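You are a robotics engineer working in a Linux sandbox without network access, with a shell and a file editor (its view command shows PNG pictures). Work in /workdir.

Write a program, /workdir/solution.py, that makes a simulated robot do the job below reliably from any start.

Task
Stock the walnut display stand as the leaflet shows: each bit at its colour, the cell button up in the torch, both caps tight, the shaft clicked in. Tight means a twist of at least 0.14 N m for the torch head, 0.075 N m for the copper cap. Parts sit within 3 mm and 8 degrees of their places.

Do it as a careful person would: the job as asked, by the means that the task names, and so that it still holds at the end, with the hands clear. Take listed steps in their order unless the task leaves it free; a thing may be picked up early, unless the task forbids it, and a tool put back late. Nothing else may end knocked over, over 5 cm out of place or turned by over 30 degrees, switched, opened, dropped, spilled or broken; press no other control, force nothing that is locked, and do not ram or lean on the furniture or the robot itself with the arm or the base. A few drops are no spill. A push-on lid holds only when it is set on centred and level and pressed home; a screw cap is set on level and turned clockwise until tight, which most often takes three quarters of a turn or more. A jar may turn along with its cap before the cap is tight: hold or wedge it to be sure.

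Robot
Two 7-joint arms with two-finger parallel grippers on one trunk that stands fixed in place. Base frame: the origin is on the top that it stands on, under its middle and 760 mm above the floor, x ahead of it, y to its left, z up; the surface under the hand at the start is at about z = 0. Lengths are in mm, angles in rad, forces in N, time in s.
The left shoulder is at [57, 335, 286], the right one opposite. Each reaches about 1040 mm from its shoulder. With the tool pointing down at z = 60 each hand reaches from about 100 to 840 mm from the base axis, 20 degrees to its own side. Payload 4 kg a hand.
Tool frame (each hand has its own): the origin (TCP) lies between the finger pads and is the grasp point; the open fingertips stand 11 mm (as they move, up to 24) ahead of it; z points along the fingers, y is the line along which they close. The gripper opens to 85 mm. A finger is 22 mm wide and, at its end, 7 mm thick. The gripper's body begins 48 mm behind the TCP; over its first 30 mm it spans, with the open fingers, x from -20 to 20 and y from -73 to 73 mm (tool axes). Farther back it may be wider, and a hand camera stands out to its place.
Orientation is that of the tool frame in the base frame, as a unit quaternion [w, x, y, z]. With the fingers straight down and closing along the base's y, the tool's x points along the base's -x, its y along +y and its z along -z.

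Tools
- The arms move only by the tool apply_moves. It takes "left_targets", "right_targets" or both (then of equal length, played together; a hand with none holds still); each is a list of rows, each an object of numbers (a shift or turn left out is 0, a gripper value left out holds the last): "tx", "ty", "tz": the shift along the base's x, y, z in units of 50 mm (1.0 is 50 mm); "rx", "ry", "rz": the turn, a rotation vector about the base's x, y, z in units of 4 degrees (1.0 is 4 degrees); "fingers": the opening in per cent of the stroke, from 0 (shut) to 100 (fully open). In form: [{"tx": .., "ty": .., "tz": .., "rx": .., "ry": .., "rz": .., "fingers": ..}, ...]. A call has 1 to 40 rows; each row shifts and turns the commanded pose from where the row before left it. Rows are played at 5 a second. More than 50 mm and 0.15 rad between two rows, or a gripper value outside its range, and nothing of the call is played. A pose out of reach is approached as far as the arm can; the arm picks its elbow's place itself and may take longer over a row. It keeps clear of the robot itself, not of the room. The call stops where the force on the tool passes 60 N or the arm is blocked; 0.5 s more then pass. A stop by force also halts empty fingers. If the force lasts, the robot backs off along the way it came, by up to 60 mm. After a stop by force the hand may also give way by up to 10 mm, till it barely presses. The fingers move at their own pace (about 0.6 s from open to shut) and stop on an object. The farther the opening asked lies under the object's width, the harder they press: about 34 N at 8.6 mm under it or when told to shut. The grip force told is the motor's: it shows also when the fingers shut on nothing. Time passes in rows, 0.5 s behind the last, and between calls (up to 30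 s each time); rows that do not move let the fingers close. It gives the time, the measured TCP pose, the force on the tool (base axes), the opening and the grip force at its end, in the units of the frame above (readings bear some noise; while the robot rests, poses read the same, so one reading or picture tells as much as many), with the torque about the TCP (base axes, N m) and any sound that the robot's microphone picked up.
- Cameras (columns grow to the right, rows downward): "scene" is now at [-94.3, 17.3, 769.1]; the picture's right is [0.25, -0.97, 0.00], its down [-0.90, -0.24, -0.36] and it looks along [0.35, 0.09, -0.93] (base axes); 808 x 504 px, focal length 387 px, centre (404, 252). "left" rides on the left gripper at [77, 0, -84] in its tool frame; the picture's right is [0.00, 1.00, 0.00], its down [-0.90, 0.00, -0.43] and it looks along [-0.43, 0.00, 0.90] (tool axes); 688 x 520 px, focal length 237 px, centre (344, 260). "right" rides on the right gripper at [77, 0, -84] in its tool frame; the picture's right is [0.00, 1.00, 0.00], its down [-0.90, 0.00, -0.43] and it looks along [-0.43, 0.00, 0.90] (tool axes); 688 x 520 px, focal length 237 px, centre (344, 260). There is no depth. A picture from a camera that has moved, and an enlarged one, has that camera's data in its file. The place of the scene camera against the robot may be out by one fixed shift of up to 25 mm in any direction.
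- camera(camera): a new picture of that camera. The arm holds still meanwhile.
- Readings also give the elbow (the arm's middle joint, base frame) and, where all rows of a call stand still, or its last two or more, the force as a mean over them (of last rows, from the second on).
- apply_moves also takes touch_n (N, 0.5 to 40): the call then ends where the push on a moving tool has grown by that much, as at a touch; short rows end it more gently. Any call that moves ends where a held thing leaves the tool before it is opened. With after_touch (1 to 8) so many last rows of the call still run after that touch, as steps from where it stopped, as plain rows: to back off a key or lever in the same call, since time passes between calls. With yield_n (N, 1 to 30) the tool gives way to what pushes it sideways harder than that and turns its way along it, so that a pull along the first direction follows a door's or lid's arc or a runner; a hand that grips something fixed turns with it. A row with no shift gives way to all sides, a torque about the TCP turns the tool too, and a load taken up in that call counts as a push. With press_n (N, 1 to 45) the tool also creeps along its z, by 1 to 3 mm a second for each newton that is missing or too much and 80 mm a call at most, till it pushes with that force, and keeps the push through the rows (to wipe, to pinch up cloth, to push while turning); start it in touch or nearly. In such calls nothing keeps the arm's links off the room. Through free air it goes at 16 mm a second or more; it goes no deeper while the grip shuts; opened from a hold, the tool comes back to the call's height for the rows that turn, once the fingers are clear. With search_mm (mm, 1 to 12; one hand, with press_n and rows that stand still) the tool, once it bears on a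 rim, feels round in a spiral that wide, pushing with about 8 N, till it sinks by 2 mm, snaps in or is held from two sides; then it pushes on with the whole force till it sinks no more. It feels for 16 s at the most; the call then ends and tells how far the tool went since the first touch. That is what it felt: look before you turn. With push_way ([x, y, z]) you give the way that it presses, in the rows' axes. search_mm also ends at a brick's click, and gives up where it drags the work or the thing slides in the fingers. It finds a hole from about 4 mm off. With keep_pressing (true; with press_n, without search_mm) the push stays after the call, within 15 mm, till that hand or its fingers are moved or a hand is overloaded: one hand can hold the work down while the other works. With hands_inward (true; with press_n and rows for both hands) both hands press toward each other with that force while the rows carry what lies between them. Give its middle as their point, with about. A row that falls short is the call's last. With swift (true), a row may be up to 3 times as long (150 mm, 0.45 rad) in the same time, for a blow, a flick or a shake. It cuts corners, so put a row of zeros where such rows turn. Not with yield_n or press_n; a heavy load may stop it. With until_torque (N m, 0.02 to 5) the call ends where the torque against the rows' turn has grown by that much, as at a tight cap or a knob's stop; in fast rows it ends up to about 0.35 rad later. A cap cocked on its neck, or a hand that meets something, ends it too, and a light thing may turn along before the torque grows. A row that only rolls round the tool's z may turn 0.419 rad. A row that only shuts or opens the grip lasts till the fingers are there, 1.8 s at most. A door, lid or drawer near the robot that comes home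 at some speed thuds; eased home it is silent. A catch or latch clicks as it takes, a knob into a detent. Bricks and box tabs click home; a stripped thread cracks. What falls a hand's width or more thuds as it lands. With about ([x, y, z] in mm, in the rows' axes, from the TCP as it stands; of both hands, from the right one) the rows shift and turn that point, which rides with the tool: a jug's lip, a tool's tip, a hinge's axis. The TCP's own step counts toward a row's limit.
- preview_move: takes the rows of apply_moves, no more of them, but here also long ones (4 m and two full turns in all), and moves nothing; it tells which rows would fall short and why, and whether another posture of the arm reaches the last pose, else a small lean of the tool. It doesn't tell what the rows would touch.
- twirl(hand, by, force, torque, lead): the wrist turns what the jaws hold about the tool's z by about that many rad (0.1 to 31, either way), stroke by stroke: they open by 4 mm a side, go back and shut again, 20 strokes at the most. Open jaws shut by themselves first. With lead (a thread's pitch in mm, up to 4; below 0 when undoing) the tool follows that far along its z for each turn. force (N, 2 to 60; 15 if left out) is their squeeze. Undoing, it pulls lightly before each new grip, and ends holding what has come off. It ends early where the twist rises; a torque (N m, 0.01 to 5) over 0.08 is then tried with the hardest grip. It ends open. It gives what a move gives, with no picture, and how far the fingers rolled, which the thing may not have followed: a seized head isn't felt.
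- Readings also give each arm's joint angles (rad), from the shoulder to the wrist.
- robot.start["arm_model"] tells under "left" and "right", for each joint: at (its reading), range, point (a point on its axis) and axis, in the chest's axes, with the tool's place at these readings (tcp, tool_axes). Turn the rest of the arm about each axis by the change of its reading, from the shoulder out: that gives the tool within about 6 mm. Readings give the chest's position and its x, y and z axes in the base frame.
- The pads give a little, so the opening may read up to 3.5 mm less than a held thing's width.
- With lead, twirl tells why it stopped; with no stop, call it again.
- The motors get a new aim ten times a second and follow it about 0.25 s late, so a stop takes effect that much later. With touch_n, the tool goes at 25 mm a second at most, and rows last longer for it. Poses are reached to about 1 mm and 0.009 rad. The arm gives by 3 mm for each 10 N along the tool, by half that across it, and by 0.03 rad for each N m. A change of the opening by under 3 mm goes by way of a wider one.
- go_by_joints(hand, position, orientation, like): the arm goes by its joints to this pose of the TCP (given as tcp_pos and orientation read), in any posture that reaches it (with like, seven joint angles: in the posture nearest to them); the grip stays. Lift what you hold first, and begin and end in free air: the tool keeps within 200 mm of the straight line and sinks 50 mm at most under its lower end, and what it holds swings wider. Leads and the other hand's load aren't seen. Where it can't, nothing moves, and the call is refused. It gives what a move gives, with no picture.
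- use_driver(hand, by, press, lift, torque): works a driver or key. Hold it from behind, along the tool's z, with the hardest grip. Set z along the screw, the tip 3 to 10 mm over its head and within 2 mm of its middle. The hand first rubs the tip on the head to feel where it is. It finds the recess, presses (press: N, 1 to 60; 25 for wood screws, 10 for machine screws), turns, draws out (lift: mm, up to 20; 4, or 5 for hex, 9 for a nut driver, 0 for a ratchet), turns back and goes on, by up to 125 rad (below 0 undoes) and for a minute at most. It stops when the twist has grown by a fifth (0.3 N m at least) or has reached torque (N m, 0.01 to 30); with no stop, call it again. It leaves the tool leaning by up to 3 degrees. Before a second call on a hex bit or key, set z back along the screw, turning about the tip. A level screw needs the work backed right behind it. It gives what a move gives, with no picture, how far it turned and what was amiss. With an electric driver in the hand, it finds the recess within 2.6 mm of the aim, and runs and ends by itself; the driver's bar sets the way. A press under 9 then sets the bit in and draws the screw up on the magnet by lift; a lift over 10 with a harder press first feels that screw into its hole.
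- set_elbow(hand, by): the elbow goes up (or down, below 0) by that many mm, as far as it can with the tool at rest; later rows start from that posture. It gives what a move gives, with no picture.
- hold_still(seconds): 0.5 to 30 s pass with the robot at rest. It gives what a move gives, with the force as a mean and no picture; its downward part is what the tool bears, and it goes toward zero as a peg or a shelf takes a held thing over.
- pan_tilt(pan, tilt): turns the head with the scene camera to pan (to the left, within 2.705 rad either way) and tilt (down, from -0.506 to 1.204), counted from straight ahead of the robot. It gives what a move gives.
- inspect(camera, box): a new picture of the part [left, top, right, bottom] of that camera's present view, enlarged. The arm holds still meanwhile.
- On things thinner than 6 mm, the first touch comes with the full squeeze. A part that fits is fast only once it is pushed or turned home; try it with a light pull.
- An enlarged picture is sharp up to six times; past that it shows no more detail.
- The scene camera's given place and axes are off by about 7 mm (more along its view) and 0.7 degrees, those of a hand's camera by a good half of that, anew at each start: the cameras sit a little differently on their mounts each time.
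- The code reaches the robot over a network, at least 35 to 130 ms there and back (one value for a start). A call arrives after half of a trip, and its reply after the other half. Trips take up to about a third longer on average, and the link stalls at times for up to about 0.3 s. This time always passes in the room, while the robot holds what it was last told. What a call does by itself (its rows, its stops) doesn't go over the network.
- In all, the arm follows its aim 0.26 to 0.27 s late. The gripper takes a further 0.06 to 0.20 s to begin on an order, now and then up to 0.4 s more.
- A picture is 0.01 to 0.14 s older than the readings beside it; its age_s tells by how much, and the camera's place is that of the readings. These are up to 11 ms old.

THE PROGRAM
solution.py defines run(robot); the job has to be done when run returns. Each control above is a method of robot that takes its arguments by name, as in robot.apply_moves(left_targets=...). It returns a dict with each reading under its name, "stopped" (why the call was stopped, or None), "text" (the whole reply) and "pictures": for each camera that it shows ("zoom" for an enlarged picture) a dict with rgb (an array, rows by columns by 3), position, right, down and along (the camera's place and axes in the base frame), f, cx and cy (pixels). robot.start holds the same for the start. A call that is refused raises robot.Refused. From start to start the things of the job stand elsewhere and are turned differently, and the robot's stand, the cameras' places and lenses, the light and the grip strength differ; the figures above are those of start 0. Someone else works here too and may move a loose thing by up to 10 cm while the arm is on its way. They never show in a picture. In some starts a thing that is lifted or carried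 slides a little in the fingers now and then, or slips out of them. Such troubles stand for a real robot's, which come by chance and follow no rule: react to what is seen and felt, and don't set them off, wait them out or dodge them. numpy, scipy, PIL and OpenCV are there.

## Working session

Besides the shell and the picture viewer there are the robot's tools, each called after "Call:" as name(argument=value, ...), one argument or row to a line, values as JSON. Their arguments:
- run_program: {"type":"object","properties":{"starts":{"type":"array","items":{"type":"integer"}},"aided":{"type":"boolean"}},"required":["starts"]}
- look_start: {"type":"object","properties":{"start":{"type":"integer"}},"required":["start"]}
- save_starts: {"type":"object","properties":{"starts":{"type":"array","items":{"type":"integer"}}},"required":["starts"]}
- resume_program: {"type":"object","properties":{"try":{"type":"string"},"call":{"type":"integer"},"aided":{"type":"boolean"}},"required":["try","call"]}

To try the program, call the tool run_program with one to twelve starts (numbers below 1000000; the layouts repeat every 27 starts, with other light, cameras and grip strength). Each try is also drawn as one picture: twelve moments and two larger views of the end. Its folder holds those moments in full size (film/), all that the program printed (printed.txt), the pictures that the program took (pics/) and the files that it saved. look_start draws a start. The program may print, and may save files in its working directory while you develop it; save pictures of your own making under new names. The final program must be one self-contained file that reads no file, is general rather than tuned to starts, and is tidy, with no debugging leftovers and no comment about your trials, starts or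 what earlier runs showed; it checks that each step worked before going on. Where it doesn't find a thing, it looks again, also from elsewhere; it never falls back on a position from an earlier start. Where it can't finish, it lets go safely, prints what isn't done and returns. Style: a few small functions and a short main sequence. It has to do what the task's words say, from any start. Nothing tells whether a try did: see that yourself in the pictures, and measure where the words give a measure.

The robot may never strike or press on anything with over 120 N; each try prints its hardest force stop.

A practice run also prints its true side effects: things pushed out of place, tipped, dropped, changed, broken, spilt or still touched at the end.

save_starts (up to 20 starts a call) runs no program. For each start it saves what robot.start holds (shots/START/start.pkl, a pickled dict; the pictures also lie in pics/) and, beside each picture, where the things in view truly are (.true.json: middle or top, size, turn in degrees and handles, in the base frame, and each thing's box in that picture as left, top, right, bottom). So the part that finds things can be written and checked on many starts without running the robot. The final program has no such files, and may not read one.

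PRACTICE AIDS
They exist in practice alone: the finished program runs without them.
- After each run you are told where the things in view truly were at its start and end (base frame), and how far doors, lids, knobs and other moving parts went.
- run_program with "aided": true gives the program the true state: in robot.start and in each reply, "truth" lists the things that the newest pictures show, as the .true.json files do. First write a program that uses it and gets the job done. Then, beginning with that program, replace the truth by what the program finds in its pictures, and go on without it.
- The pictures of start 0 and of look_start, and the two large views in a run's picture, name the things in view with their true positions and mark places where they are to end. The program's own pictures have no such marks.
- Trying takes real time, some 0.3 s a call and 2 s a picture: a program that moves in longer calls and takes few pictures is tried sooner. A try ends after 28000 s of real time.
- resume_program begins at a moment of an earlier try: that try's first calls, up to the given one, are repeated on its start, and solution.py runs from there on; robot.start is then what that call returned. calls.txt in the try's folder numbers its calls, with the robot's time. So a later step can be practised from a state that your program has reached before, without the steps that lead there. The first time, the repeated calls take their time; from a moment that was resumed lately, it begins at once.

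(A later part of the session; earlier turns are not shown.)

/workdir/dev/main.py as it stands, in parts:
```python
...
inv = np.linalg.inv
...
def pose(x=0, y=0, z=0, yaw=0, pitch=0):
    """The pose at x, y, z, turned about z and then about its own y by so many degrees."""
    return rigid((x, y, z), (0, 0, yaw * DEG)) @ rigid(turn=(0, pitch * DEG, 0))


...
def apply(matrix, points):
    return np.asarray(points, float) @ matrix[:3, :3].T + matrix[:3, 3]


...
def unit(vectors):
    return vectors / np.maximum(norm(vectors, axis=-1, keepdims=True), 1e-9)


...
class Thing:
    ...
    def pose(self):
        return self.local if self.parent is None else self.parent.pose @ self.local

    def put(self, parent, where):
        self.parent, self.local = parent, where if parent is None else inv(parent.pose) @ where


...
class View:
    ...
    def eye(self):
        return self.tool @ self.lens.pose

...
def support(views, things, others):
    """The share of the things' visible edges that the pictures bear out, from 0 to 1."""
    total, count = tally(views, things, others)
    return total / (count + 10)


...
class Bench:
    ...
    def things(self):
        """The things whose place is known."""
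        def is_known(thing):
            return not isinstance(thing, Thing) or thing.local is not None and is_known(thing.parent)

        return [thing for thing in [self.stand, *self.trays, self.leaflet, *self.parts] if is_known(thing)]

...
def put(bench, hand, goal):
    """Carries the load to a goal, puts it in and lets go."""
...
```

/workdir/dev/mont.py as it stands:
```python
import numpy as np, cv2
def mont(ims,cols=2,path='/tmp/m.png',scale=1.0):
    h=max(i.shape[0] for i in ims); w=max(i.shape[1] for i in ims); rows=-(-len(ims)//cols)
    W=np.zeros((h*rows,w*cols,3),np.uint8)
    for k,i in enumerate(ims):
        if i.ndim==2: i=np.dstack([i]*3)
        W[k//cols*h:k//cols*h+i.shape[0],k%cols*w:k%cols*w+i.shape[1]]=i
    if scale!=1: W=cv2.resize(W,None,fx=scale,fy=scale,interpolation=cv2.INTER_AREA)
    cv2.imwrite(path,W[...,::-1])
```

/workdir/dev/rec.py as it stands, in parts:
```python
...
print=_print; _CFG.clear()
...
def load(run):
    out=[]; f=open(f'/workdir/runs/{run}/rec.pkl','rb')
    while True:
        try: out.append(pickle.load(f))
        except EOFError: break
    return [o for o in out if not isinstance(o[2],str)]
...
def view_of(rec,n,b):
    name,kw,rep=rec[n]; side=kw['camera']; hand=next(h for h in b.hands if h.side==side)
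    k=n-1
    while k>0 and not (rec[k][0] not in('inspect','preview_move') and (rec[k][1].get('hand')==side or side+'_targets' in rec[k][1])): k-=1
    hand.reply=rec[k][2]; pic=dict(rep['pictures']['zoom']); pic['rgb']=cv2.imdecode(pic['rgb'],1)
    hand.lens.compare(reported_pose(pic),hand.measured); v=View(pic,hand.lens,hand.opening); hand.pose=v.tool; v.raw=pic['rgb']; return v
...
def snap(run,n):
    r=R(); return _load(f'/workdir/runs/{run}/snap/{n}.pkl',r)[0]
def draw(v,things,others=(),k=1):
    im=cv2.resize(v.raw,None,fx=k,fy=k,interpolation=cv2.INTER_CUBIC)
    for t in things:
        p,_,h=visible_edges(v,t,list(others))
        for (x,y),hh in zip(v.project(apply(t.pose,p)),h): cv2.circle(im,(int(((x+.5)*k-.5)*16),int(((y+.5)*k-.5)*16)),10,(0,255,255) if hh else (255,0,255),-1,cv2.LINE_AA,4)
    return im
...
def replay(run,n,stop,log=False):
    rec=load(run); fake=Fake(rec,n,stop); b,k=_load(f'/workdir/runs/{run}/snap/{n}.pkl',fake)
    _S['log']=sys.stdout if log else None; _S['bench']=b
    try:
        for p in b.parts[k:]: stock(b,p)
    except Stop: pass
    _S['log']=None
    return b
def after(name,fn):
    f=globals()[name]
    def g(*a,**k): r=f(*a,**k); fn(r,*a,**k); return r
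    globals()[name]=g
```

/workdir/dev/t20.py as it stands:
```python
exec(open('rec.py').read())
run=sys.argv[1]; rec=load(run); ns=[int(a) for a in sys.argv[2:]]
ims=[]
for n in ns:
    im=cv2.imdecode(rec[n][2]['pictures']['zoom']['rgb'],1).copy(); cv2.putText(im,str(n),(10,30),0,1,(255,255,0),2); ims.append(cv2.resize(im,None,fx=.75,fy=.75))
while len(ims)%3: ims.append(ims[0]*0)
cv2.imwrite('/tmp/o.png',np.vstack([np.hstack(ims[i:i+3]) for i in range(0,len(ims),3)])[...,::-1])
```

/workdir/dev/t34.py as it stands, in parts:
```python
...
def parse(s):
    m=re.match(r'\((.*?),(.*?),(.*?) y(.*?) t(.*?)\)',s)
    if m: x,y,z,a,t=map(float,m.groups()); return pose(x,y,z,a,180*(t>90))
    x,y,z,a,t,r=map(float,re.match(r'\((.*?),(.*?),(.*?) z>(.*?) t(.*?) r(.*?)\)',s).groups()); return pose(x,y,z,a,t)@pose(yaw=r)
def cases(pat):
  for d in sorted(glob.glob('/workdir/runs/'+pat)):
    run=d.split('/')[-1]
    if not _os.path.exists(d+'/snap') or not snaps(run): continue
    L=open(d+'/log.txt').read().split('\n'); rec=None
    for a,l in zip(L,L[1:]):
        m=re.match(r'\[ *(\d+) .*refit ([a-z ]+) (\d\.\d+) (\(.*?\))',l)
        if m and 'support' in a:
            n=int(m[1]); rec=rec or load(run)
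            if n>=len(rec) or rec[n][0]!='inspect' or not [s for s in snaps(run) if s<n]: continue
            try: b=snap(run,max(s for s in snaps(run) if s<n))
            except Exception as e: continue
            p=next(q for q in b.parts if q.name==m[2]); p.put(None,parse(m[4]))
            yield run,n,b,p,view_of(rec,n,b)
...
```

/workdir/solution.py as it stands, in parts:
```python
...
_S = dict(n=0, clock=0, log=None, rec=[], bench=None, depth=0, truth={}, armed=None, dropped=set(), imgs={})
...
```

```bash
cd /workdir/dev; sed -n 303,335p src/b_vision.py; ./lg 024_start98 255 300 | head -70
```

```text
    return support([view], [part], others)


def fit_swing(view, part):
    """Finds how far a held part has swung between the pads, by where its colour ends at its lower end."""
    pivot = view.tool @ pose(z=fingertip(view.opening) - 9)
    points = apply(part.pose, visible_edges(view, part, [])[0])
    lowest = part.heights.min()
    points = points[points[:, 2] < lowest + 1.2]
    if len(points) < 4 or pivot[2, 3] - lowest < 25:
        return

    def tones(swing, heights):
        pixels = view.project(apply(swing, points[:, None] + np.outer(heights, [0, 0, 1])))
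        return np.sqrt(view.sample(view.rgb, pixels) + 15)

    own = np.median(tones(np.eye(4), range(7, 13)), axis=1, keepdims=True)
    shifts = np.arange(-24, 25) / 4
    swings = [pivot @ rigid(turn=(0, shift / (pivot[2, 3] - lowest), 0)) @ inv(pivot) for shift in shifts]
    unlike = np.array([np.tanh(norm(tones(swing, (-1.5, -0.7, 0.7, 1.5, 3)) - own, axis=2) / 3) for swing in swings])
    scores = np.mean(unlike @ [0.4, 0.6, -0.4, -0.3, -0.3], axis=1) - np.abs(shifts) / 50
    if scores.max() > scores[shifts == 0] + 0.08:
        part.put(part.parent, swings[scores.argmax()] @ part.pose)


def edge_map(views, points):
    """How edges run on a level grid of points, as complex numbers of twice their angle."""
    total, seen = 0, 0
    for view in views:
        pixels = view.project(points)
        flat = view.sample(np.sqrt(cv2.GaussianBlur(view.rgb, (0, 0), 1.2) + 15), pixels)
        runs = np.sum((np.gradient(flat, axis=0) + 1j * np.gradient(flat, axis=1)) ** 2, axis=2)
        shown = ~view.covers(view.mask(view.robot(), 4), pixels.reshape(-1, 2)).reshape(runs.shape)
[255 661.7] l 3 {'touch_n': 4} [164.8,270.3,55.0] F [0.5,0.5,0.1] o 28.8 j7 2.5 
[256 662.7] l 1 [164.8,270.2,55.1] F [0.5,-0.4,-0.3] o 20.1 j7 2.5 
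[257 663.9] l 3 [165.2,270.4,75.6] F [0.9,0.2,-1.0] o 20.1 j7 2.6 
[258 666.1] l 40 [164.3,268.9,286.7] F [-0.6,-0.6,-0.1] o 0.0 j7 3.0 left hand out of reach,approached as far as the arm can: row 7 (row 7: joint 6,7 at its end (1 is at the shoulder); short by 10.0 mm and 0.0 rad) | @ 7: the held thing left the tool
[258 666.1] PRINT bit rail: the bit rail slipped out of the fingers
[258 666.1] --- survey bit rail
[259 669.1] l 12 [340.1,189.4,390.9] F [0.6,0.0,0.4] o 85.5 j7 2.3 
[260 673.6] r 19 [341.1,-187.5,391.3] F [0.3,0.0,-0.3] o 84.7 j7 2.6 
[263 678.6] r 7 [449.0,-397.9,389.6] F [-0.1,0.4,0.1] o 84.7 j7 3.1 
[264 681.6] l go_by 0 [450.5,400.4,389.7] F [0.4,-0.9,0.2] o 85.5 j7 3.1 
[267 684.3] r 7 [209.4,-330.8,390.2] F [-0.5,0.2,0.9] o 84.7 j7 2.5 
[268 686.9] l 7 [209.6,331.1,389.8] F [-0.4,-0.1,-0.7] o 85.5 j7 2.5 
[270 686.9] slide stand 0.28 (227.0,69.6,0.0 y-85.4 t0.0)
[270 686.9] find_board stand 0.28 (227.0,69.6,0.0 y-85.4 t0.0)
[270 686.9] slide beige tray 0.45 (223.3,-155.2,0.0 y-90.0 t0.0)
[270 686.9] slide grey tray 0.32 (227.7,332.8,0.0 y-90.5 t0.0)
[270 686.9] slide leaflet 0.35 (330.7,100.7,0.0 y-90.0 t0.0)
[270 686.9] leads_for bit rail [[163,340,27]]
[271 714.7] r go_by 0 [210.3,-329.6,389.8] F [0.7,0.0,0.2] o 84.7 j7 2.8 
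[272 722.7] l go_by 0 [209.7,329.6,389.8] F [-0.8,-0.5,0.4] o 85.5 j7 2.8 
[274 725.4] r 7 [450.8,-398.9,390.0] F [0.3,-0.1,0.0] o 84.7 j7 2.9 
[275 728.1] l 7 [450.2,400.1,390.6] F [-0.7,0.0,0.0] o 85.5 j7 2.9 
[276 732.8] r go_by 0 [339.9,-189.7,389.8] F [0.2,0.0,0.2] o 84.7 j7 2.7 
[277 737.5] l go_by 0 [340.5,189.8,390.2] F [-0.5,-0.8,0.4] o 85.5 j7 2.7 
[278 737.5] examine bit rail 0.48 sup 0.55 views 2 (163.7,327.4,35.1 y89.1 t178.8)
[278 737.5] settle bit rail None (163.5,327.3,35.0 y89.1 t180.0)
[279 766.5] r 19 [291.0,-521.0,328.5] F [-0.1,-0.1,0.1] o 84.7 j7 1.2 
[281 766.5] plan_move bit rail left cost 103.3 pick(162.9,281.9,45.9 z>89 t138.0 r-180) put(414.5,-185.0,26.9 z>-0 t138.0 r180) span 20.0 to None drop 0
[282 770.8] l 14 [163.0,283.2,125.7] F [-0.4,-0.4,0.9] o 49.3 j7 2.8 
[284 770.8] support ['bit rail'] 0.39
[284 770.8] refit bit rail 0.53 (163.9,330.7,35.0 y88.9 t180.0)
[284 770.8] refit bit rail 0.33 (164.1,330.8,19.0 y89.2 t0.0)
[285 774.4] l 12 {'touch_n': 6} [163.3,285.7,68.6] F [0.4,0.3,-0.2] o 29.2 j7 2.6 
[286 776.0] l 5 {'touch_n': 4} [163.1,285.9,46.1] F [-0.2,0.7,-0.2] o 29.2 j7 2.6 
[287 777.0] l 1 [163.1,285.9,46.0] F [0.1,-0.9,0.1] o 20.0 j7 2.6 
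[288 778.2] l 3 [163.7,285.8,65.5] F [0.3,-0.2,-0.8] o 20.0 j7 2.6 
[289 787.2] l 40 [394.6,-146.8,367.6] F [-0.3,0.6,-0.6] o 20.0 j7 -1.1 
[290 789.9] l 10 [415.4,-184.7,58.1] F [0.2,0.4,-0.9] o 20.0 j7 -2.2 
[291 789.9] fit_load bit rail 0.39 moved [-0.65 -0.26 0.59] [ 0.06 -0.94 0.05]
[291 789.9] take_aim (414.9,-185.2,27.2 z>-0 t137.1 r180)
[292 791.9] l 6 {'touch_n': 5} [415.2,-185.5,29.1] F [0.2,0.3,-1.0] o 20.0 j7 -2.3 
[293 793.8] l 7 {'touch_n': 5} [415.3,-185.7,27.2] F [0.2,0.1,0.4] o 20.0 j7 -2.3 @ 7: TOUCH
[293 793.8] insert bit rail True off [ 0.44 -0.45 0.02] depth 0
[294 794.8] l 1 [415.3,-185.7,27.1] F [0.3,-0.1,0.5] o 29.8 j7 -2.3 
[295 796.8] l 7 [414.4,-185.5,125.7] F [1.4,-0.5,0.3] o 29.8 j7 -2.1 
[297 796.8] plan_move bit rail left cost 46.2 pick(450.7,-185.0,26.5 z>0 t135.0 r0) put(354.0,-175.8,74.3 z>-30 t135.0 r180) span 20.0 to None drop 0
[298 823.0] l 26 [449.8,-185.8,124.6] F [0.1,0.0,-0.3] o 49.2 j7 1.0 
[300 823.0] support ['bit rail'] 0.30
[300 823.0] refit bit rail 0.37 (456.0,-185.3,16.0 y0.1 t180.0)
[300 823.0] refit bit rail 0.32 (455.5,-191.0,0.0 y0.2 t0.0)
RuntimeError: too many mishaps
```

```bash
cd /workdir/runs; for d in 02[0-9]_* 01[78]_*; do [ -f $d/log.txt ] && grep -B1 'slipped out' $d/log.txt | grep -v '^--' | paste - - | grep -v FORCED | sed -E "s/^/$d /; s/ +/ /g; s/\(left hand\)|\(right hand\)//; s/PRINT.*: the//; s/slipped out.*//; s/F \[[^]]*\]//" | cut -c1-200; done | head -50
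```

```text
023_start78 File "solution.py", line 1096, in check_load	 raise Mishap(f"the {part.name} 
023_start78 <run_path>.Mishap: the token 
023_start79 [112 238.3] l apply 22 [195.1, -138.9, 132.9]  o 0.0 j7 1.2 stopped in row 7 : the held thing left the tool	[112 238.3]  copper capsule 
023_start79 [453 983.5] r apply 4 [192.7, 336.5, 199.2]  o 0.0 j7 0.4 	[453 983.5]  bit rail 
024_start102 [326 968.2] l apply 3 [446.1, 359.7, 46.0]  o 0.1 j7 3.0 	[326 968.2]  copper capsule 
024_start105 [298 760.5] r apply 27 [301.8, -388.7, 143.4]  o 0.0 j7 1.8 stopped in row 8 : the held thing left the tool	[298 760.5]  bit rail 
024_start72 [234 607.0] r apply 9 [288.4, -186.0, 139.5]  o 0.0 j7 0.4 stopped in row 7 : the held thing left the tool	[234 607.0]  pry bar 
024_start72 [340 888.2] r apply 8 [209.6, 46.3, 112.5]  o 0.0 j7 0.1 hardest press of base, trunk or arm so far: 66 N | stops so far: 1 | stopped in row 7 : the held thing left the tool	[340 888.2]  b
024_start98 [258 666.1] l apply 40 [164.3, 268.9, 286.7]  o 0.0 j7 3.0 left hand out of reach, approached as far as the arm can: row 7 (row 7: joint 6, 7 at its end (1 is at the shoulder); short by 10
017_start30 [148 269.9] l apply 11 [374.3, 343.4, 144.3]  o 0.1 j7 2.6 heard: thud | stopped in row 9 : the held thing left the tool	[148 269.9]  driver handle 
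017_start37 [ 84 153.7] l apply 21 [436.0, 308.1, 245.9]  o 0.2 j7 -1.4 stopped in row 7 : the held thing left the tool	[ 84 153.7]  driver handle 
017_start43 [172 352.3] r apply 20 [348.7, -35.8, 331.5]  o 0.0 j7 -2.0 heard: thud | stopped in row 13 : the held thing left the tool	[172 352.3]  cell 
017_start43 File "solution.py", line 827, in check_load	 raise Mishap(f"the {part.name} 
017_start43 <run_path>.Mishap: the cell 
017_start49 [361 813.6] l apply 21 [186.0, -189.4, 187.0]  o 0.0 j7 0.5 stopped in row 14 : the held thing left the tool	[361 813.6]  compass 
```

```bash
cd /workdir/dev; ./lg 024_start102 160 300 | grep -v 'slide \|support' | cut -c1-220 | head -130
```

```text
[161 598.0] refit copper capsule 0.57 (468.3,308.8,8.5 z>120 t90.0 r30)
[161 598.0] refit copper capsule 0.35 (471.4,310.2,9.8 z>120 t90.0 r60)
[161 598.0] refit copper capsule 0.56 (446.5,346.4,8.5 z>-60 t90.0 r150)
[161 598.0] refit copper capsule 0.24 (450.0,351.6,9.8 z>-66 t90.0 r-180)
[162 603.1] l 15 {'touch_n': 6} [441.6,354.6,49.1] F [0.7,0.2,0.2] o 28.5 j7 1.9 
[163 604.8] l 5 {'touch_n': 4} [442.0,354.9,26.4] F [0.1,-0.6,-0.8] o 28.5 j7 2.0 
[164 606.0] l 1 [442.0,354.9,26.4] F [-0.4,0.0,0.3] o 19.5 j7 2.0 
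[165 607.2] l 3 [442.1,354.7,46.7] F [0.2,-0.2,-0.6] o 19.5 j7 1.9 
[166 615.9] l 25 [208.2,26.2,118.8] F [0.9,0.8,-1.1] o 19.3 j7 0.7 
[167 615.9] fit_load copper capsule 0.27 moved [-0.39 0.06 0.69] [-0.01 -0.2 0.01]
[167 615.9] take_aim (206.3,24.3,63.6 z>81 t135.2 r-0)
[168 618.1] l 6 {'touch_n': 5} [206.1,25.1,88.7] F [1.0,0.9,-0.1] o 19.3 j7 0.7 
[169 619.9] l 17 {'touch_n': 5} [206.0,24.5,86.3] F [0.6,0.0,-0.1] o 19.3 j7 0.7 @ 6: TOUCH
[170 619.9] fit_load copper capsule 0.32 moved [-0.16 0.13 0.38] [-0.08 -0.11 0.08]
[170 619.9] fit_swing copper capsule moved [-2.15 0. 1.36]
[170 619.9] take_aim (206.4,24.7,64.4 z>81 t138.6 r-0)
[171 621.0] l 1 {'touch_n': 5} [207.4,24.4,89.9] F [0.9,-0.2,-1.1] o 19.3 j7 0.8 
[172 622.7] l 17 {'touch_n': 5} [207.3,24.6,87.7] F [-0.9,0.2,0.9] o 19.3 j7 0.8 @ 5: TOUCH
[173 622.7] fit_load copper capsule 0.32 moved [ 0.35 0.09 -0.16] [-0.06 0.17 0.06]
[173 622.7] fit_swing copper capsule moved [-0.65 0. 0.39]
[173 622.7] take_aim (206.5,25.1,64.6 z>81 t139.5 r-0)
[174 623.8] l 1 {'touch_n': 5} [205.9,25.7,90.1] F [0.5,0.3,-1.9] o 19.3 j7 0.8 
[175 625.5] l 17 {'touch_n': 5} [205.8,25.1,87.9] F [1.6,0.2,0.5] o 19.3 j7 0.8 @ 5: TOUCH
[176 625.5] fit_load copper capsule 0.30 moved [0.29 0.01 0.19] [-0.04 -0.05 0.03]
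[176 625.5] take_aim (206.5,25.2,65.0 z>81 t139.5 r-0)
[177 626.6] l 1 {'touch_n': 5} [207.5,25.4,89.7] F [-0.4,-0.3,-1.8] o 19.3 j7 0.8 
[178 628.2] l 16 {'touch_n': 5} [206.7,25.4,87.8] F [-0.1,0.3,0.3] o 19.3 j7 0.8 @ 5: TOUCH
[179 628.2] fit_load copper capsule 0.38 moved [0.16 0.02 0.16] [-0.04 -0.04 0.04]
[179 628.2] fit_swing copper capsule moved [-0.88 -0. 0.5 ]
[179 628.2] take_aim (206.5,25.5,65.4 z>81 t140.9 r-1)
[180 629.3] l 1 {'touch_n': 5} [206.5,24.4,89.9] F [0.6,-0.3,-0.8] o 19.3 j7 0.8 
[181 631.0] l 16 {'touch_n': 5} [206.2,24.5,88.4] F [-0.2,-0.5,0.1] o 19.3 j7 0.8 @ 5: TOUCH
[182 631.0] fit_load copper capsule 0.33 moved [ 0.34 0.02 -0.17] [-0.04 0.2 0.03]
[182 631.0] take_aim (206.5,25.7,65.5 z>80 t140.7 r-1)
[183 632.1] l 1 {'touch_n': 5} [206.6,26.4,90.7] F [-0.5,-0.3,0.6] o 19.3 j7 0.8 
[184 633.9] l 17 {'touch_n': 5} [206.7,26.6,88.0] F [-0.4,-0.3,0.3] o 19.3 j7 0.8 @ 6: TOUCH
[185 633.9] fit_load copper capsule 0.38 moved [ 0.46 0.02 -0.24] [-0.05 0.34 0.04]
[185 633.9] fit_swing copper capsule moved [-0.88 0. 0.5 ]
[185 633.9] take_aim (206.5,26.2,65.7 z>80 t141.7 r-1)
[186 635.0] l 1 {'touch_n': 5} [207.4,26.2,91.4] F [0.4,-0.2,-0.9] o 19.3 j7 0.8 
[187 636.8] l 17 {'touch_n': 5} [207.3,26.3,88.3] F [0.3,0.0,0.3] o 19.3 j7 0.8 @ 6: TOUCH
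[188 636.8] fit_load copper capsule 0.37 moved [ 0.51 0.03 -0.32] [-0.04 0.32 0.03]
[188 636.8] take_aim (206.5,26.5,65.7 z>80 t141.3 r-1)
[189 637.9] l 1 {'touch_n': 5} [205.9,25.9,90.5] F [0.5,0.3,-0.5] o 19.3 j7 0.8 
[190 639.6] l 16 {'touch_n': 5} [205.7,26.7,88.3] F [-0.2,-0.2,0.0] o 19.3 j7 0.8 @ 5: TOUCH
[191 639.6] fit_load copper capsule 0.36 moved [ 0.34 0.02 -0.35] [-0.03 0.23 0.02]
[191 639.6] fit_swing copper capsule moved [-0.88 0. 0.5 ]
[191 639.6] take_aim (206.6,27.0,65.8 z>80 t142.4 r-1)
[192 640.7] l 1 {'touch_n': 5} [206.1,24.4,90.4] F [-0.6,-0.5,-1.6] o 19.3 j7 0.8 
[193 642.4] l 16 {'touch_n': 5} [206.1,24.3,88.7] F [-0.7,0.8,0.9] o 19.3 j7 0.8 @ 5: TOUCH
[194 642.4] fit_load copper capsule 0.32 moved [ 0.44 0.01 -0.39] [ 0. 0.41 -0. ]
[194 642.4] take_aim (206.6,27.2,65.6 z>80 t142.0 r-1)
[195 643.7] l 2 {'touch_n': 5} [206.8,29.6,89.9] F [0.5,0.6,-0.3] o 19.3 j7 0.8 
[196 645.6] l 16 {'touch_n': 5} [207.3,29.7,87.1] F [-0.2,0.8,-0.3] o 19.3 j7 0.8 @ 7: TOUCH
[197 645.6] fit_load copper capsule 0.33 moved [ 0.46 0.01 -0.33] [ 0. 0.33 -0. ]
[197 645.6] fit_swing copper capsule moved [-0.87 -0. 0.5 ]
[197 645.6] take_aim (206.7,27.7,65.8 z>80 t143.0 r-1)
[198 646.9] l 2 {'touch_n': 5} [205.9,23.9,90.3] F [0.8,-0.2,-0.3] o 19.3 j7 0.8 
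[199 648.5] l 16 {'touch_n': 5} [205.9,23.7,88.8] F [-0.4,0.4,1.0] o 19.3 j7 0.8 @ 5: TOUCH
[200 648.5] fit_load copper capsule 0.37 moved [ 0.3 -0.04 -0.13] [ 0.02 0.25 -0.01]
[200 648.5] fit_swing copper capsule moved [-0.88 0. 0.49]
[200 648.5] take_aim (206.8,28.0,66.0 z>80 t144.0 r-1)
[201 649.8] l 2 {'touch_n': 5} [207.1,32.4,91.5] F [0.4,0.3,-0.6] o 19.3 j7 0.8 
[202 651.8] l 17 {'touch_n': 5} [207.7,31.7,87.2] F [-0.6,-0.4,0.8] o 19.3 j7 0.8 @ 7: TOUCH
[203 651.8] fit_load copper capsule 0.34 moved [ 0.77 0.08 -0.52] [-0.04 0.6 0.03]
[203 651.8] take_aim (206.9,28.4,65.9 z>80 t143.4 r-1)
[204 653.4] l 10 {'touch_n': 10} [208.2,32.9,86.5] F [0.8,2.0,-2.1] o 19.3 j7 0.8 @ 4: TOUCH
[204 653.4] insert copper capsule False off [ 1.88 8.61 22.89] depth 22
[205 654.3] l 1 [207.5,32.4,96.5] F [-0.1,0.4,-0.9] o 19.3 j7 0.8 
[206 655.5] l 3 [207.9,32.6,197.0] F [-0.4,0.5,-0.3] o 19.3 j7 0.8 
[206 655.5] REFUSED go_by_joints it found no way there; nothing moved
[207 656.8] l 3 [206.5,28.8,119.5] F [-1.4,0.4,0.3] o 19.3 j7 0.8 
[208 656.8] fit_load copper capsule 0.34 moved [ 0.62 0.09 -0.43] [-0.07 0.71 0.05]
[208 656.8] take_aim (206.6,29.7,65.7 z>80 t142.7 r-1)
[209 659.1] l 6 {'touch_n': 5} [206.6,29.0,91.1] F [0.4,0.5,-1.1] o 19.3 j7 0.8 
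[210 661.0] l 17 {'touch_n': 5} [206.8,29.6,87.9] F [1.1,0.4,0.1] o 19.3 j7 0.8 @ 7: TOUCH
[211 661.0] fit_load copper capsule 0.35 moved [ 0.27 0.03 -0.37] [-0.04 0.34 0.03]
[211 661.0] take_aim (206.6,29.8,65.5 z>80 t142.4 r-1)
[212 662.1] l 1 {'touch_n': 5} [206.2,29.3,90.0] F [0.4,0.1,-0.9] o 19.3 j7 0.8 
[213 663.9] l 16 {'touch_n': 5} [206.2,29.1,88.0] F [0.5,1.2,0.0] o 19.3 j7 0.8 @ 6: TOUCH
[214 663.9] fit_load copper capsule 0.31 moved [ 0.29 0.17 -0.13] [-0.07 0.22 0.05]
[214 663.9] take_aim (206.7,29.9,65.5 z>80 t142.2 r-1)
[215 665.0] l 1 {'touch_n': 5} [206.4,30.5,90.5] F [0.9,0.1,-1.2] o 19.3 j7 0.8 
[216 666.7] l 16 {'touch_n': 5} [206.3,30.3,87.9] F [-0.1,-0.5,1.3] o 19.3 j7 0.8 @ 5: TOUCH
[217 666.7] fit_load copper capsule 0.32 moved [ 0.14 0.24 -0.02] [-0.15 0.12 0.12]
[217 666.7] take_aim (206.7,29.9,65.6 z>80 t142.0 r-2)
[218 667.8] l 1 {'touch_n': 5} [206.5,30.5,90.8] F [0.1,-0.4,-0.6] o 19.3 j7 0.8 
[219 669.8] l 17 {'touch_n': 5} [207.1,29.9,87.7] F [0.1,0.0,0.2] o 19.3 j7 0.8 @ 7: TOUCH
[220 669.8] fit_load copper capsule 0.31 moved [ 0.14 0.13 -0.39] [-0.11 0.31 0.08]
[220 669.8] fit_swing copper capsule moved [-0.64 0. 0.39]
[220 669.8] take_aim (206.8,30.2,65.5 z>80 t142.7 r-2)
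[221 670.9] l 1 {'touch_n': 5} [206.2,29.3,90.7] F [0.3,0.4,0.0] o 19.3 j7 0.8 
[222 672.7] l 17 {'touch_n': 5} [206.8,28.6,88.0] F [0.4,0.3,0.7] o 19.3 j7 0.8 @ 6: TOUCH
[223 672.7] fit_load copper capsule 0.30 moved [ 0.24 0.28 -0.11] [-0.15 0.16 0.12]
[223 672.7] take_aim (206.9,30.3,65.5 z>79 t142.6 r-2)
[224 673.8] l 1 {'touch_n': 5} [207.2,31.5,91.2] F [-0.5,-0.7,-0.7] o 19.3 j7 0.7 
[225 675.8] l 17 {'touch_n': 5} [207.0,31.6,87.4] F [1.1,1.1,1.0] o 19.3 j7 0.7 @ 7: TOUCH
[226 675.8] fit_load copper capsule 0.29 moved [ 0.14 0.13 -0.13] [-0.15 0.11 0.12]
[226 675.8] take_aim (206.9,30.3,65.4 z>79 t142.4 r-2)
[227 676.9] l 1 {'touch_n': 5} [208.1,30.9,90.2] F [-0.4,0.0,-0.4] o 19.3 j7 0.8 
[228 678.6] l 16 {'touch_n': 5} [208.0,30.4,87.6] F [-0.5,0.6,0.3] o 19.3 j7 0.8 @ 5: TOUCH
[229 678.6] fit_load copper capsule 0.26 moved [ 0.11 0.2 -0.07] [-0.18 0.13 0.14]
[229 678.6] take_aim (206.8,30.3,65.4 z>79 t142.3 r-3)
[230 679.7] l 1 {'touch_n': 5} [204.7,31.0,90.4] F [-0.6,-0.7,-1.4] o 19.3 j7 0.7 
[231 681.5] l 17 {'touch_n': 5} [206.0,30.6,87.8] F [0.6,-0.1,-0.3] o 17.1 j7 0.7 @ 6: TOUCH
[232 681.5] fit_load copper capsule 0.22 moved [ 0.04 0.22 -0.11] [-0.05 0.2 0.04]
[232 681.5] take_aim (207.0,30.2,65.3 z>79 t142.1 r-3)
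[233 682.6] l 1 {'touch_n': 5} [206.2,28.1,90.1] F [0.2,1.1,-0.5] o 17.1 j7 0.7 
[234 684.2] l 16 {'touch_n': 5} [206.5,28.0,87.7] F [0.6,0.3,0.8] o 17.1 j7 0.7 @ 5: TOUCH
[235 684.2] fit_load copper capsule 0.23 moved [ 0.04 0.27 -0.16] [-0.04 0.16 0.03]
[235 684.2] take_aim (207.2,30.2,65.2 z>79 t141.9 r-3)
[236 685.7] l 2 {'touch_n': 5} [207.8,32.1,90.2] F [0.0,-1.1,-0.8] o 17.1 j7 0.7 
[237 687.5] l 17 {'touch_n': 5} [207.9,32.3,87.2] F [0.5,-0.8,-0.3] o 17.1 j7 0.7 @ 6: TOUCH
[238 687.5] fit_load copper capsule 0.27 moved [-0.02 0.1 -0.09] [-0.04 0.13 0.03]
[238 687.5] take_aim (207.2,30.1,65.1 z>79 t141.8 r-3)
[239 688.8] l 2 {'touch_n': 5} [206.4,26.8,90.7] F [-0.1,-0.1,-0.7] o 17.1 j7 0.7 
[240 690.6] l 17 {'touch_n': 5} [206.3,26.8,88.1] F [1.1,0.6,1.0] o 17.1 j7 0.7 @ 6: TOUCH
[241 690.6] fit_load copper capsule 0.24 moved [ 0.06 0.05 -0.2 ] [ 0.01 0.13 -0.01]
[241 690.6] take_aim (207.3,30.1,64.9 z>79 t141.7 r-3)
[242 691.9] l 2 {'touch_n': 5} [207.5,34.5,89.6] F [0.3,0.8,-1.2] o 17.1 j7 0.7 
[243 693.3] l 16 {'touch_n': 5} [207.7,34.2,89.3] F [0.0,-0.5,0.8] o 17.1 j7 0.7 @ 4: TOUCH
[244 693.3] fit_load copper capsule 0.25 moved [0.03 0. 0.07] [-0. 0.02 0. ]
[244 693.3] take_aim (207.3,30.0,65.0 z>79 t141.6 r-3)
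[245 694.9] l 12 {'touch_n': 10} [207.1,33.2,89.0] F [0.3,0.2,0.4] o 17.1 j7 0.7 @ 4: TOUCH
[245 694.9] insert copper capsule False off [ 0.52 3.47 23.27] depth 22
[246 695.8] l 1 [208.1,32.7,98.6] F [-0.6,0.4,-0.6] o 17.1 j7 0.7 
[247 698.3] l 8 [207.8,34.6,391.7] F [0.2,0.5,-0.7] o 17.1 j7 0.9 
[247 698.3] REFUSED go_by_joints it found no way there; nothing moved
[248 703.2] l 20 [441.5,354.9,55.3] F [-0.7,0.2,-0.1] o 17.1 j7 0.5 
[249 703.2] fit_load copper capsule 0.24 moved [-0.04 -0.13 -0.27] [0.02 0.14 0.03]
```

```bash
cd /workdir/dev; python3 t20.py 024_start102 161 167 170 179 208 244 2>&1 | head; ./lh 024_start102 0 166 | cut -c1-200 | tail -75
```

```text
[ 39 79.9] support ['stand'] 0.57
[ 39 79.9] support ['stand'] 0.64
[ 39 79.9] support ['stand'] 0.48
[ 39 79.9] support ['stand'] 0.55
[ 39 79.9] support ['stand'] 0.68
[ 39 79.9] support ['stand'] 0.67
[ 39 79.9] support ['stand'] 0.67
[ 39 79.9] support ['stand'] 0.68
[ 39 79.9] support ['stand'] 0.71
[ 39 79.9] support ['stand'] 0.71
[ 39 79.9] calibrate True (183.7,33.9,0.0 y-68.9 t0.0) [ 2.79 -3.23 -4.5 ][ 0.42 0.01 -0.16] [-0.89 -1.52 4.25][-0.29 0.4 -0.38]
[ 39 79.9] --- survey torch barrel
[ 39 79.9] find_board beige tray 0.45 (223.2,-204.9,0.0 y-89.8 t0.0)
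[ 39 79.9] find_board grey tray 0.37 (213.6,282.2,0.0 y-90.7 t0.0)
[ 39 79.9] find_board leaflet 0.37 (330.1,50.3,0.0 y-90.0 t0.0)
[ 39 79.9] leads_for driver handle [[325,310,38],[210,-338,12]]
[ 39 79.9] leads_for copper capsule [[103,-270,9],[196,-342,10],[212,-335,30]]
[ 39 79.9] leads_for cell [[452,-195,32]]
[ 57 141.8] examine driver handle 0.62 sup 0.53 views 3 (324.8,310.0,2.4 y-44.5 t0.2)
[ 57 141.8] examine driver handle 0.41 sup 0.28 views 3 (234.1,-335.6,10.7 z>-176 t77.4 r151)
[ 57 141.8] examine copper capsule 0.59 sup 0.52 views 2 (128.5,-266.3,8.5 z>-170 t89.4 r30)
[ 57 141.8] examine copper capsule 0.39 sup 0.35 views 2 (185.6,-342.1,11.8 z>3 t89.8 r-92)
[ 57 141.8] examine copper capsule 0.39 sup 0.30 views 3 (186.2,-337.2,28.0 z>3 t93.6 r-177)
[ 57 141.8] examine cell 0.67 sup 0.66 views 3 (452.5,-195.5,0.9 y161.0 t0.2)
[ 57 141.8] settle cell None (452.5,-195.4,0.0 y161.0 t0.0)
[ 57 141.8] settle driver handle None (324.7,309.9,0.0 y-44.5 t0.0)
[ 57 141.8] settle copper capsule None (128.5,-266.3,8.5 z>-170 t90.0 r30)
[ 57 141.8] ===== torch barrel
[ 60 164.8] plan_move torch barrel right cost 4.8 pick(282.8,-152.6,73.0 z>-150 t165.0 r180) put(176.0,142.6,78.0 z>-129 t165.0 r180) span 24.0 to stand drop 0
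[ 63 167.9] support ['torch barrel'] 0.51
[ 69 179.2] fit_load torch barrel 0.47 moved [0.01 0.22 0.16] [-0.09 -0.2 -0.02]
[ 71 184.9] insert torch barrel True off [ 0.29 -0.28 -0.25] depth 22
[ 74 188.2] refit torch barrel 0.51 (172.8,138.8,10.0 y-68.8 t0.0)
[ 74 188.2] ===== driver handle
[ 77 195.3] plan_move driver handle left cost 5.8 pick(325.7,313.7,55.2 z>-104 t165.0 r-180) put(195.6,90.3,65.2 z>171 t165.0 r180) span 21.0 to stand drop 0
[ 80 198.6] support ['driver handle'] 0.50
[ 80 198.6] refit driver handle 0.59 (324.5,310.4,0.0 y-44.1 t0.0)
[ 80 198.6] refit driver handle 0.40 (322.5,307.0,77.0 y-38.1 t180.0)
[ 86 210.0] fit_load driver handle 0.55 moved [-0.03 0.07 4.09] [-0.23 0.48 -0.06]
[ 88 216.1] insert driver handle True off [-0.21 -0.02 -1.33] depth 22
[ 91 218.7] refit driver handle 0.56 (191.4,90.6,10.0 y-128.8 t0.0)
[ 91 218.7] ===== copper capsule
[ 94 253.7] plan_move copper capsule right cost 60.9 pick(124.1,-267.1,27.0 z>-170 t138.0 r-180) put(336.8,-475.5,27.0 z>30 t138.0 r180) span 19.6 to None drop 0
[ 98 259.1] plan_move copper capsule right cost 68.9 pick(124.1,-267.1,27.0 z>-170 t138.0 r-180) put(336.8,-475.5,27.0 z>30 t138.0 r180) span 19.6 to None drop 0
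[102 294.9] PRINT copper capsule: the right hand cannot get there
[104 294.9] plan_move copper capsule right cost 79.0 pick(124.1,-267.1,27.0 z>-170 t138.0 r-180) put(336.8,-475.5,27.0 z>30 t138.0 r180) span 19.6 to None drop 0
[106 327.2] REFUSED go_by_joints it found no way there; nothing moved
[107 328.6] PRINT copper capsule: the right hand cannot get there
[110 363.2] plan_move copper capsule left cost 87.1 pick(124.1,-267.1,27.0 z>-170 t138.0 r-180) put(383.2,340.5,27.0 z>-150 t138.0 r180) span 19.6 to None drop 0
[115 405.8] plan_move copper capsule right cost 90.9 pick(124.1,-267.1,27.0 z>-170 t138.0 r-180) put(336.8,-475.5,27.0 z>30 t138.0 r180) span 19.6 to None drop 0
[117 411.9] REFUSED go_by_joints it found no way there; nothing moved
[120 422.4] PRINT copper capsule: the right hand cannot get there
[123 456.6] plan_move copper capsule left cost 97.1 pick(124.1,-267.1,27.0 z>-170 t138.0 r-180) put(383.2,340.5,27.0 z>-150 t138.0 r180) span 19.6 to None drop 0
[125 464.4] REFUSED go_by_joints it found no way there; nothing moved
[130 479.8] support ['copper capsule'] 0.50
[130 479.8] refit copper capsule 0.67 (129.1,-265.9,8.5 z>-170 t90.0 r30)
[130 479.8] refit copper capsule 0.41 (129.0,-264.7,9.8 z>-170 t90.0 r60)
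[130 479.8] refit copper capsule 0.58 (82.8,-273.7,8.5 z>10 t90.0 r150)
[130 479.8] refit copper capsule 0.32 (82.1,-270.2,9.8 z>10 t90.0 r180)
[136 495.8] fit_load copper capsule 0.65 moved [0.29 0.07 0.17] [ 0.12 -0.7 0.11]
[138 499.7] insert copper capsule True off [0.93 0.79 0.5 ] depth 0
[142 502.7] plan_move copper capsule left cost 40.4 pick(365.0,330.0,25.9 y30.0 t180.0) put(455.0,330.0,25.9 y-60.0 t180.0) span 19.6 to None drop 0
[145 535.2] support ['copper capsule'] 0.18
[145 535.2] refit copper capsule 0.55 (388.1,342.6,8.5 z>-150 t90.0 r30)
[145 535.2] refit copper capsule 0.29 (385.3,346.7,9.8 z>-147 t90.0 r60)
[145 535.2] refit copper capsule 0.53 (347.9,319.1,8.5 z>30 t90.0 r150)
[145 535.2] refit copper capsule 0.27 (345.8,321.5,9.8 z>33 t90.0 r-180)
[152 554.3] fit_load copper capsule 0.54 moved [-0.11 -0.14 -0.1 ] [0.05 0.13 0. ]
[154 558.6] insert copper capsule True off [ 0.34 -0.01 0.03] depth 0
[158 561.6] plan_move copper capsule left cost 22.7 pick(440.8,354.6,26.6 z>-60 t135.0 r-180) put(207.2,25.9,63.9 z>81 t135.0 r0) span 19.6 to stand drop 0
[161 598.0] support ['copper capsule'] 0.23
[161 598.0] refit copper capsule 0.57 (468.3,308.8,8.5 z>120 t90.0 r30)
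[161 598.0] refit copper capsule 0.35 (471.4,310.2,9.8 z>120 t90.0 r60)
[161 598.0] refit copper capsule 0.56 (446.5,346.4,8.5 z>-60 t90.0 r150)
[161 598.0] refit copper capsule 0.24 (450.0,351.6,9.8 z>-66 t90.0 r-180)
```

View /tmp/o.png

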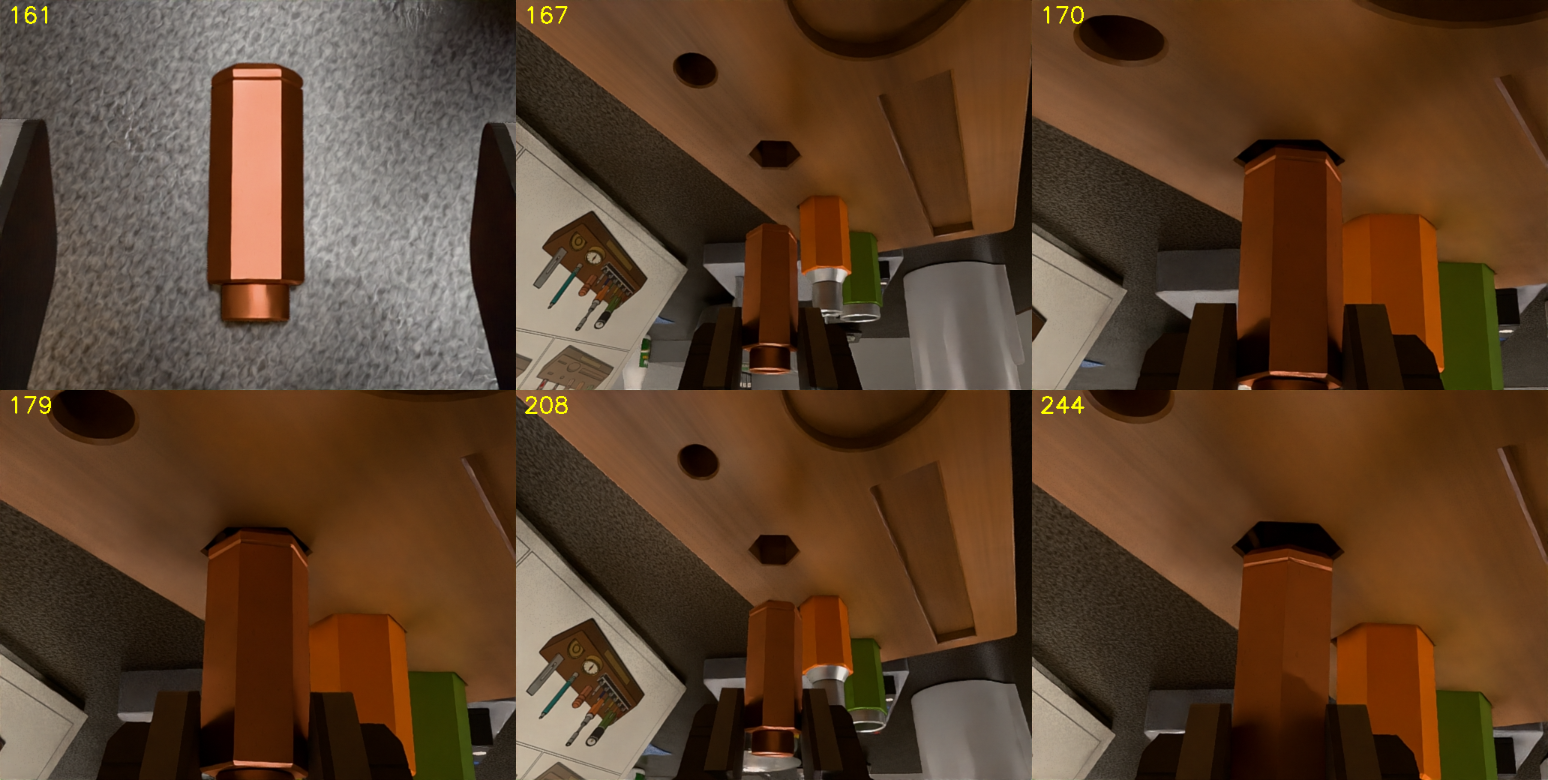

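```bash
cd /workdir/dev; ls ../runs/024_start102/snap | grep pkl | sort -n | tr '\n' ' '; cat > t40.py <<'E'
exec(open('rec.py').read())
run,s,stop=sys.argv[1],int(sys.argv[2]),int(sys.argv[3]); want=[int(a) for a in sys.argv[4:]]
ims=[]
def f(r,v,p,o):
    if _S['n'] in want:
        im=draw(v,[p,_S['bench'].stand],o); cv2.putText(im,f"{_S['n']} {r:.2f}",(10,30),0,1,(255,255,0),2); ims.append(im)
after('fit_load',f)
replay(run,s,stop)
while len(ims)%2: ims.append(ims[0]*0)
cv2.imwrite('/tmp/o.png',np.vstack([np.hstack(ims[i:i+2]) for i in range(0,len(ims),2)])[...,::-1])
E
timeout 550 python3 t40.py 024_start102 91 180 152 167 170 179 2>&1 | head
```

```text
39.pkl 57.pkl 74.pkl 91.pkl 260.pkl 294.pkl 326.pkl 367.pkl 386.pkl 421.pkl 456.pkl 474.pkl 490.pkl 509.pkl 531.pkl 547.pkl 563.pkl 579.pkl 595.pkl 611.pkl 628.pkl 645.pkl 
```

View /tmp/o.png

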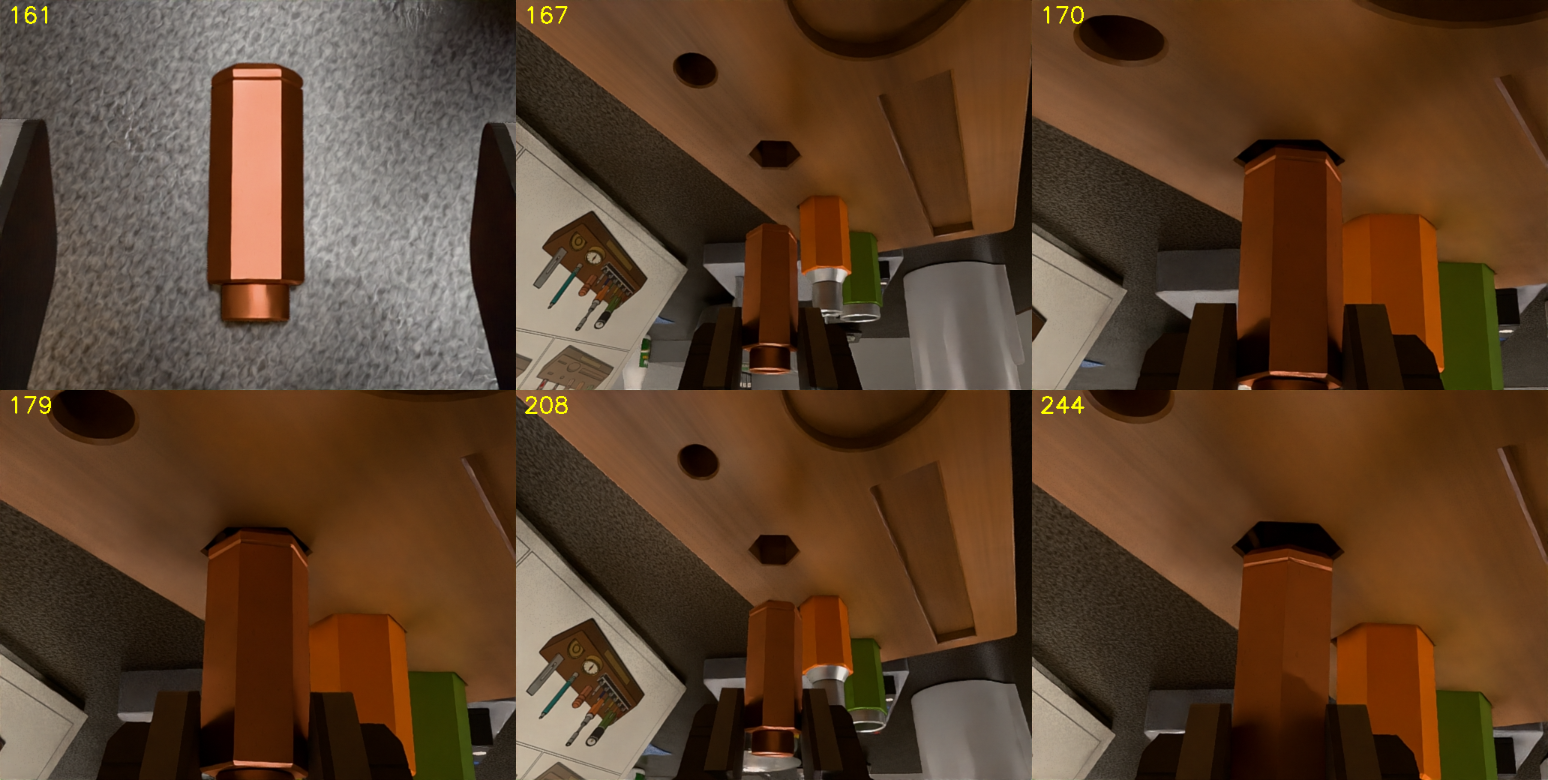

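```bash
cd /workdir/dev; ls -la /tmp/o.png t40.py; ps aux | grep python | head -5; free -m | head -2; grep -n 'fit_load\|plan_move' ../runs/024_start102/log.txt | sed -n 5,16p | cut -c1-120
```

```text
-rw-r--r-- 1 agent agent 1640969 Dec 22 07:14 /tmp/o.png
-rw-r--r-- 1 agent agent     470 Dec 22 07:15 t40.py
agent    11144  0.0  0.0   4320  2688 ?        S    07:49   0:00 grep python
               total        used        free      shared  buff/cache   available
Mem:            3987         281        3790          13          78        3706
112:[ 94  253.7] plan_move copper capsule right cost 60.9 pick(124.1,-267.1,27.0 z>-170 t138.0 r-180) put(336.8,-475.5,2
117:[ 98  259.1] plan_move copper capsule right cost 68.9 pick(124.1,-267.1,27.0 z>-170 t138.0 r-180) put(336.8,-475.5,2
124:[104  294.9] plan_move copper capsule right cost 79.0 pick(124.1,-267.1,27.0 z>-170 t138.0 r-180) put(336.8,-475.5,2
131:[110  363.2] plan_move copper capsule left cost 87.1 pick(124.1,-267.1,27.0 z>-170 t138.0 r-180) put(383.2,340.5,27.
136:[115  405.8] plan_move copper capsule right cost 90.9 pick(124.1,-267.1,27.0 z>-170 t138.0 r-180) put(336.8,-475.5,2
146:[123  456.6] plan_move copper capsule left cost 97.1 pick(124.1,-267.1,27.0 z>-170 t138.0 r-180) put(383.2,340.5,27.
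163:[136  495.8] fit_load copper capsule 0.65 moved [0.29 0.07 0.17] [ 0.12 -0.7   0.11] 0.1s
170:[142  502.7] plan_move copper capsule left cost 40.4 pick(365.0,330.0,25.9 y30.0 t180.0) put(455.0,330.0,25.9 y-60.0
183:[152  554.3] fit_load copper capsule 0.54 moved [-0.11 -0.14 -0.1 ] [0.05 0.13 0.  ] 0.1s
190:[158  561.6] plan_move copper capsule left cost 22.7 pick(440.8,354.6,26.6 z>-60 t135.0 r-180) put(207.2,25.9,63.9 z
203:[167  615.9] fit_load copper capsule 0.27 moved [-0.39  0.06  0.69] [-0.01 -0.2   0.01] 0.2s
207:[170  619.9] fit_load copper capsule 0.32 moved [-0.16  0.13  0.38] [-0.08 -0.11  0.08] 0.1s
```

```bash
cd /workdir/dev; cat > t40.py <<'E'
# held part drawn on the pictures after a pick: run snap part "pose" grip-call pictures...
exec(open('t34.py').read().split("def cases")[0])
run,s,k,P,g=sys.argv[1],int(sys.argv[2]),int(sys.argv[3]),parse(sys.argv[4]),int(sys.argv[5]); want=[int(a) for a in sys.argv[6:]]
rec=load(run); b=snap(run,s); p=b.parts[k]; p.put(None,P)
h=next(h for h in b.hands if h.side==rec[want[0]][1]['camera']); h.reply=rec[g][2]; loc=inv(h.measured)@p.pose
loc[1,3]-=apply(loc,p.centre)[1]
ims=[]
for n in want:
    v=view_of(rec,n,b); p.parent,p.local=h,loc
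    s0=support([v],[p],b.things()); print(n,round(s0,2),'stand',round(support([v],[b.stand],b.things()),2),'elev',unit(v.eye[:3,3]-p.pose[:3,3])[2].round(2))
    im=draw(v,[p,b.stand],b.things()); cv2.putText(im,f"{n} {s0:.2f}",(10,30),0,1,(255,255,0),2); ims.append(im)
while len(ims)%2: ims.append(ims[0]*0)
cv2.imwrite('/tmp/o.png',np.vstack([np.hstack(ims[i:i+2]) for i in range(0,len(ims),2)])[...,::-1])
E
timeout 100 python3 t40.py 024_start102 91 2 "(468.3,308.8,8.5 z>120 t90.0 r30)" 164 167 170 2>&1 | head
```

```text
167 0.26 stand 0.25 elev 0.4
170 0.27 stand 0.38 elev 0.4
```

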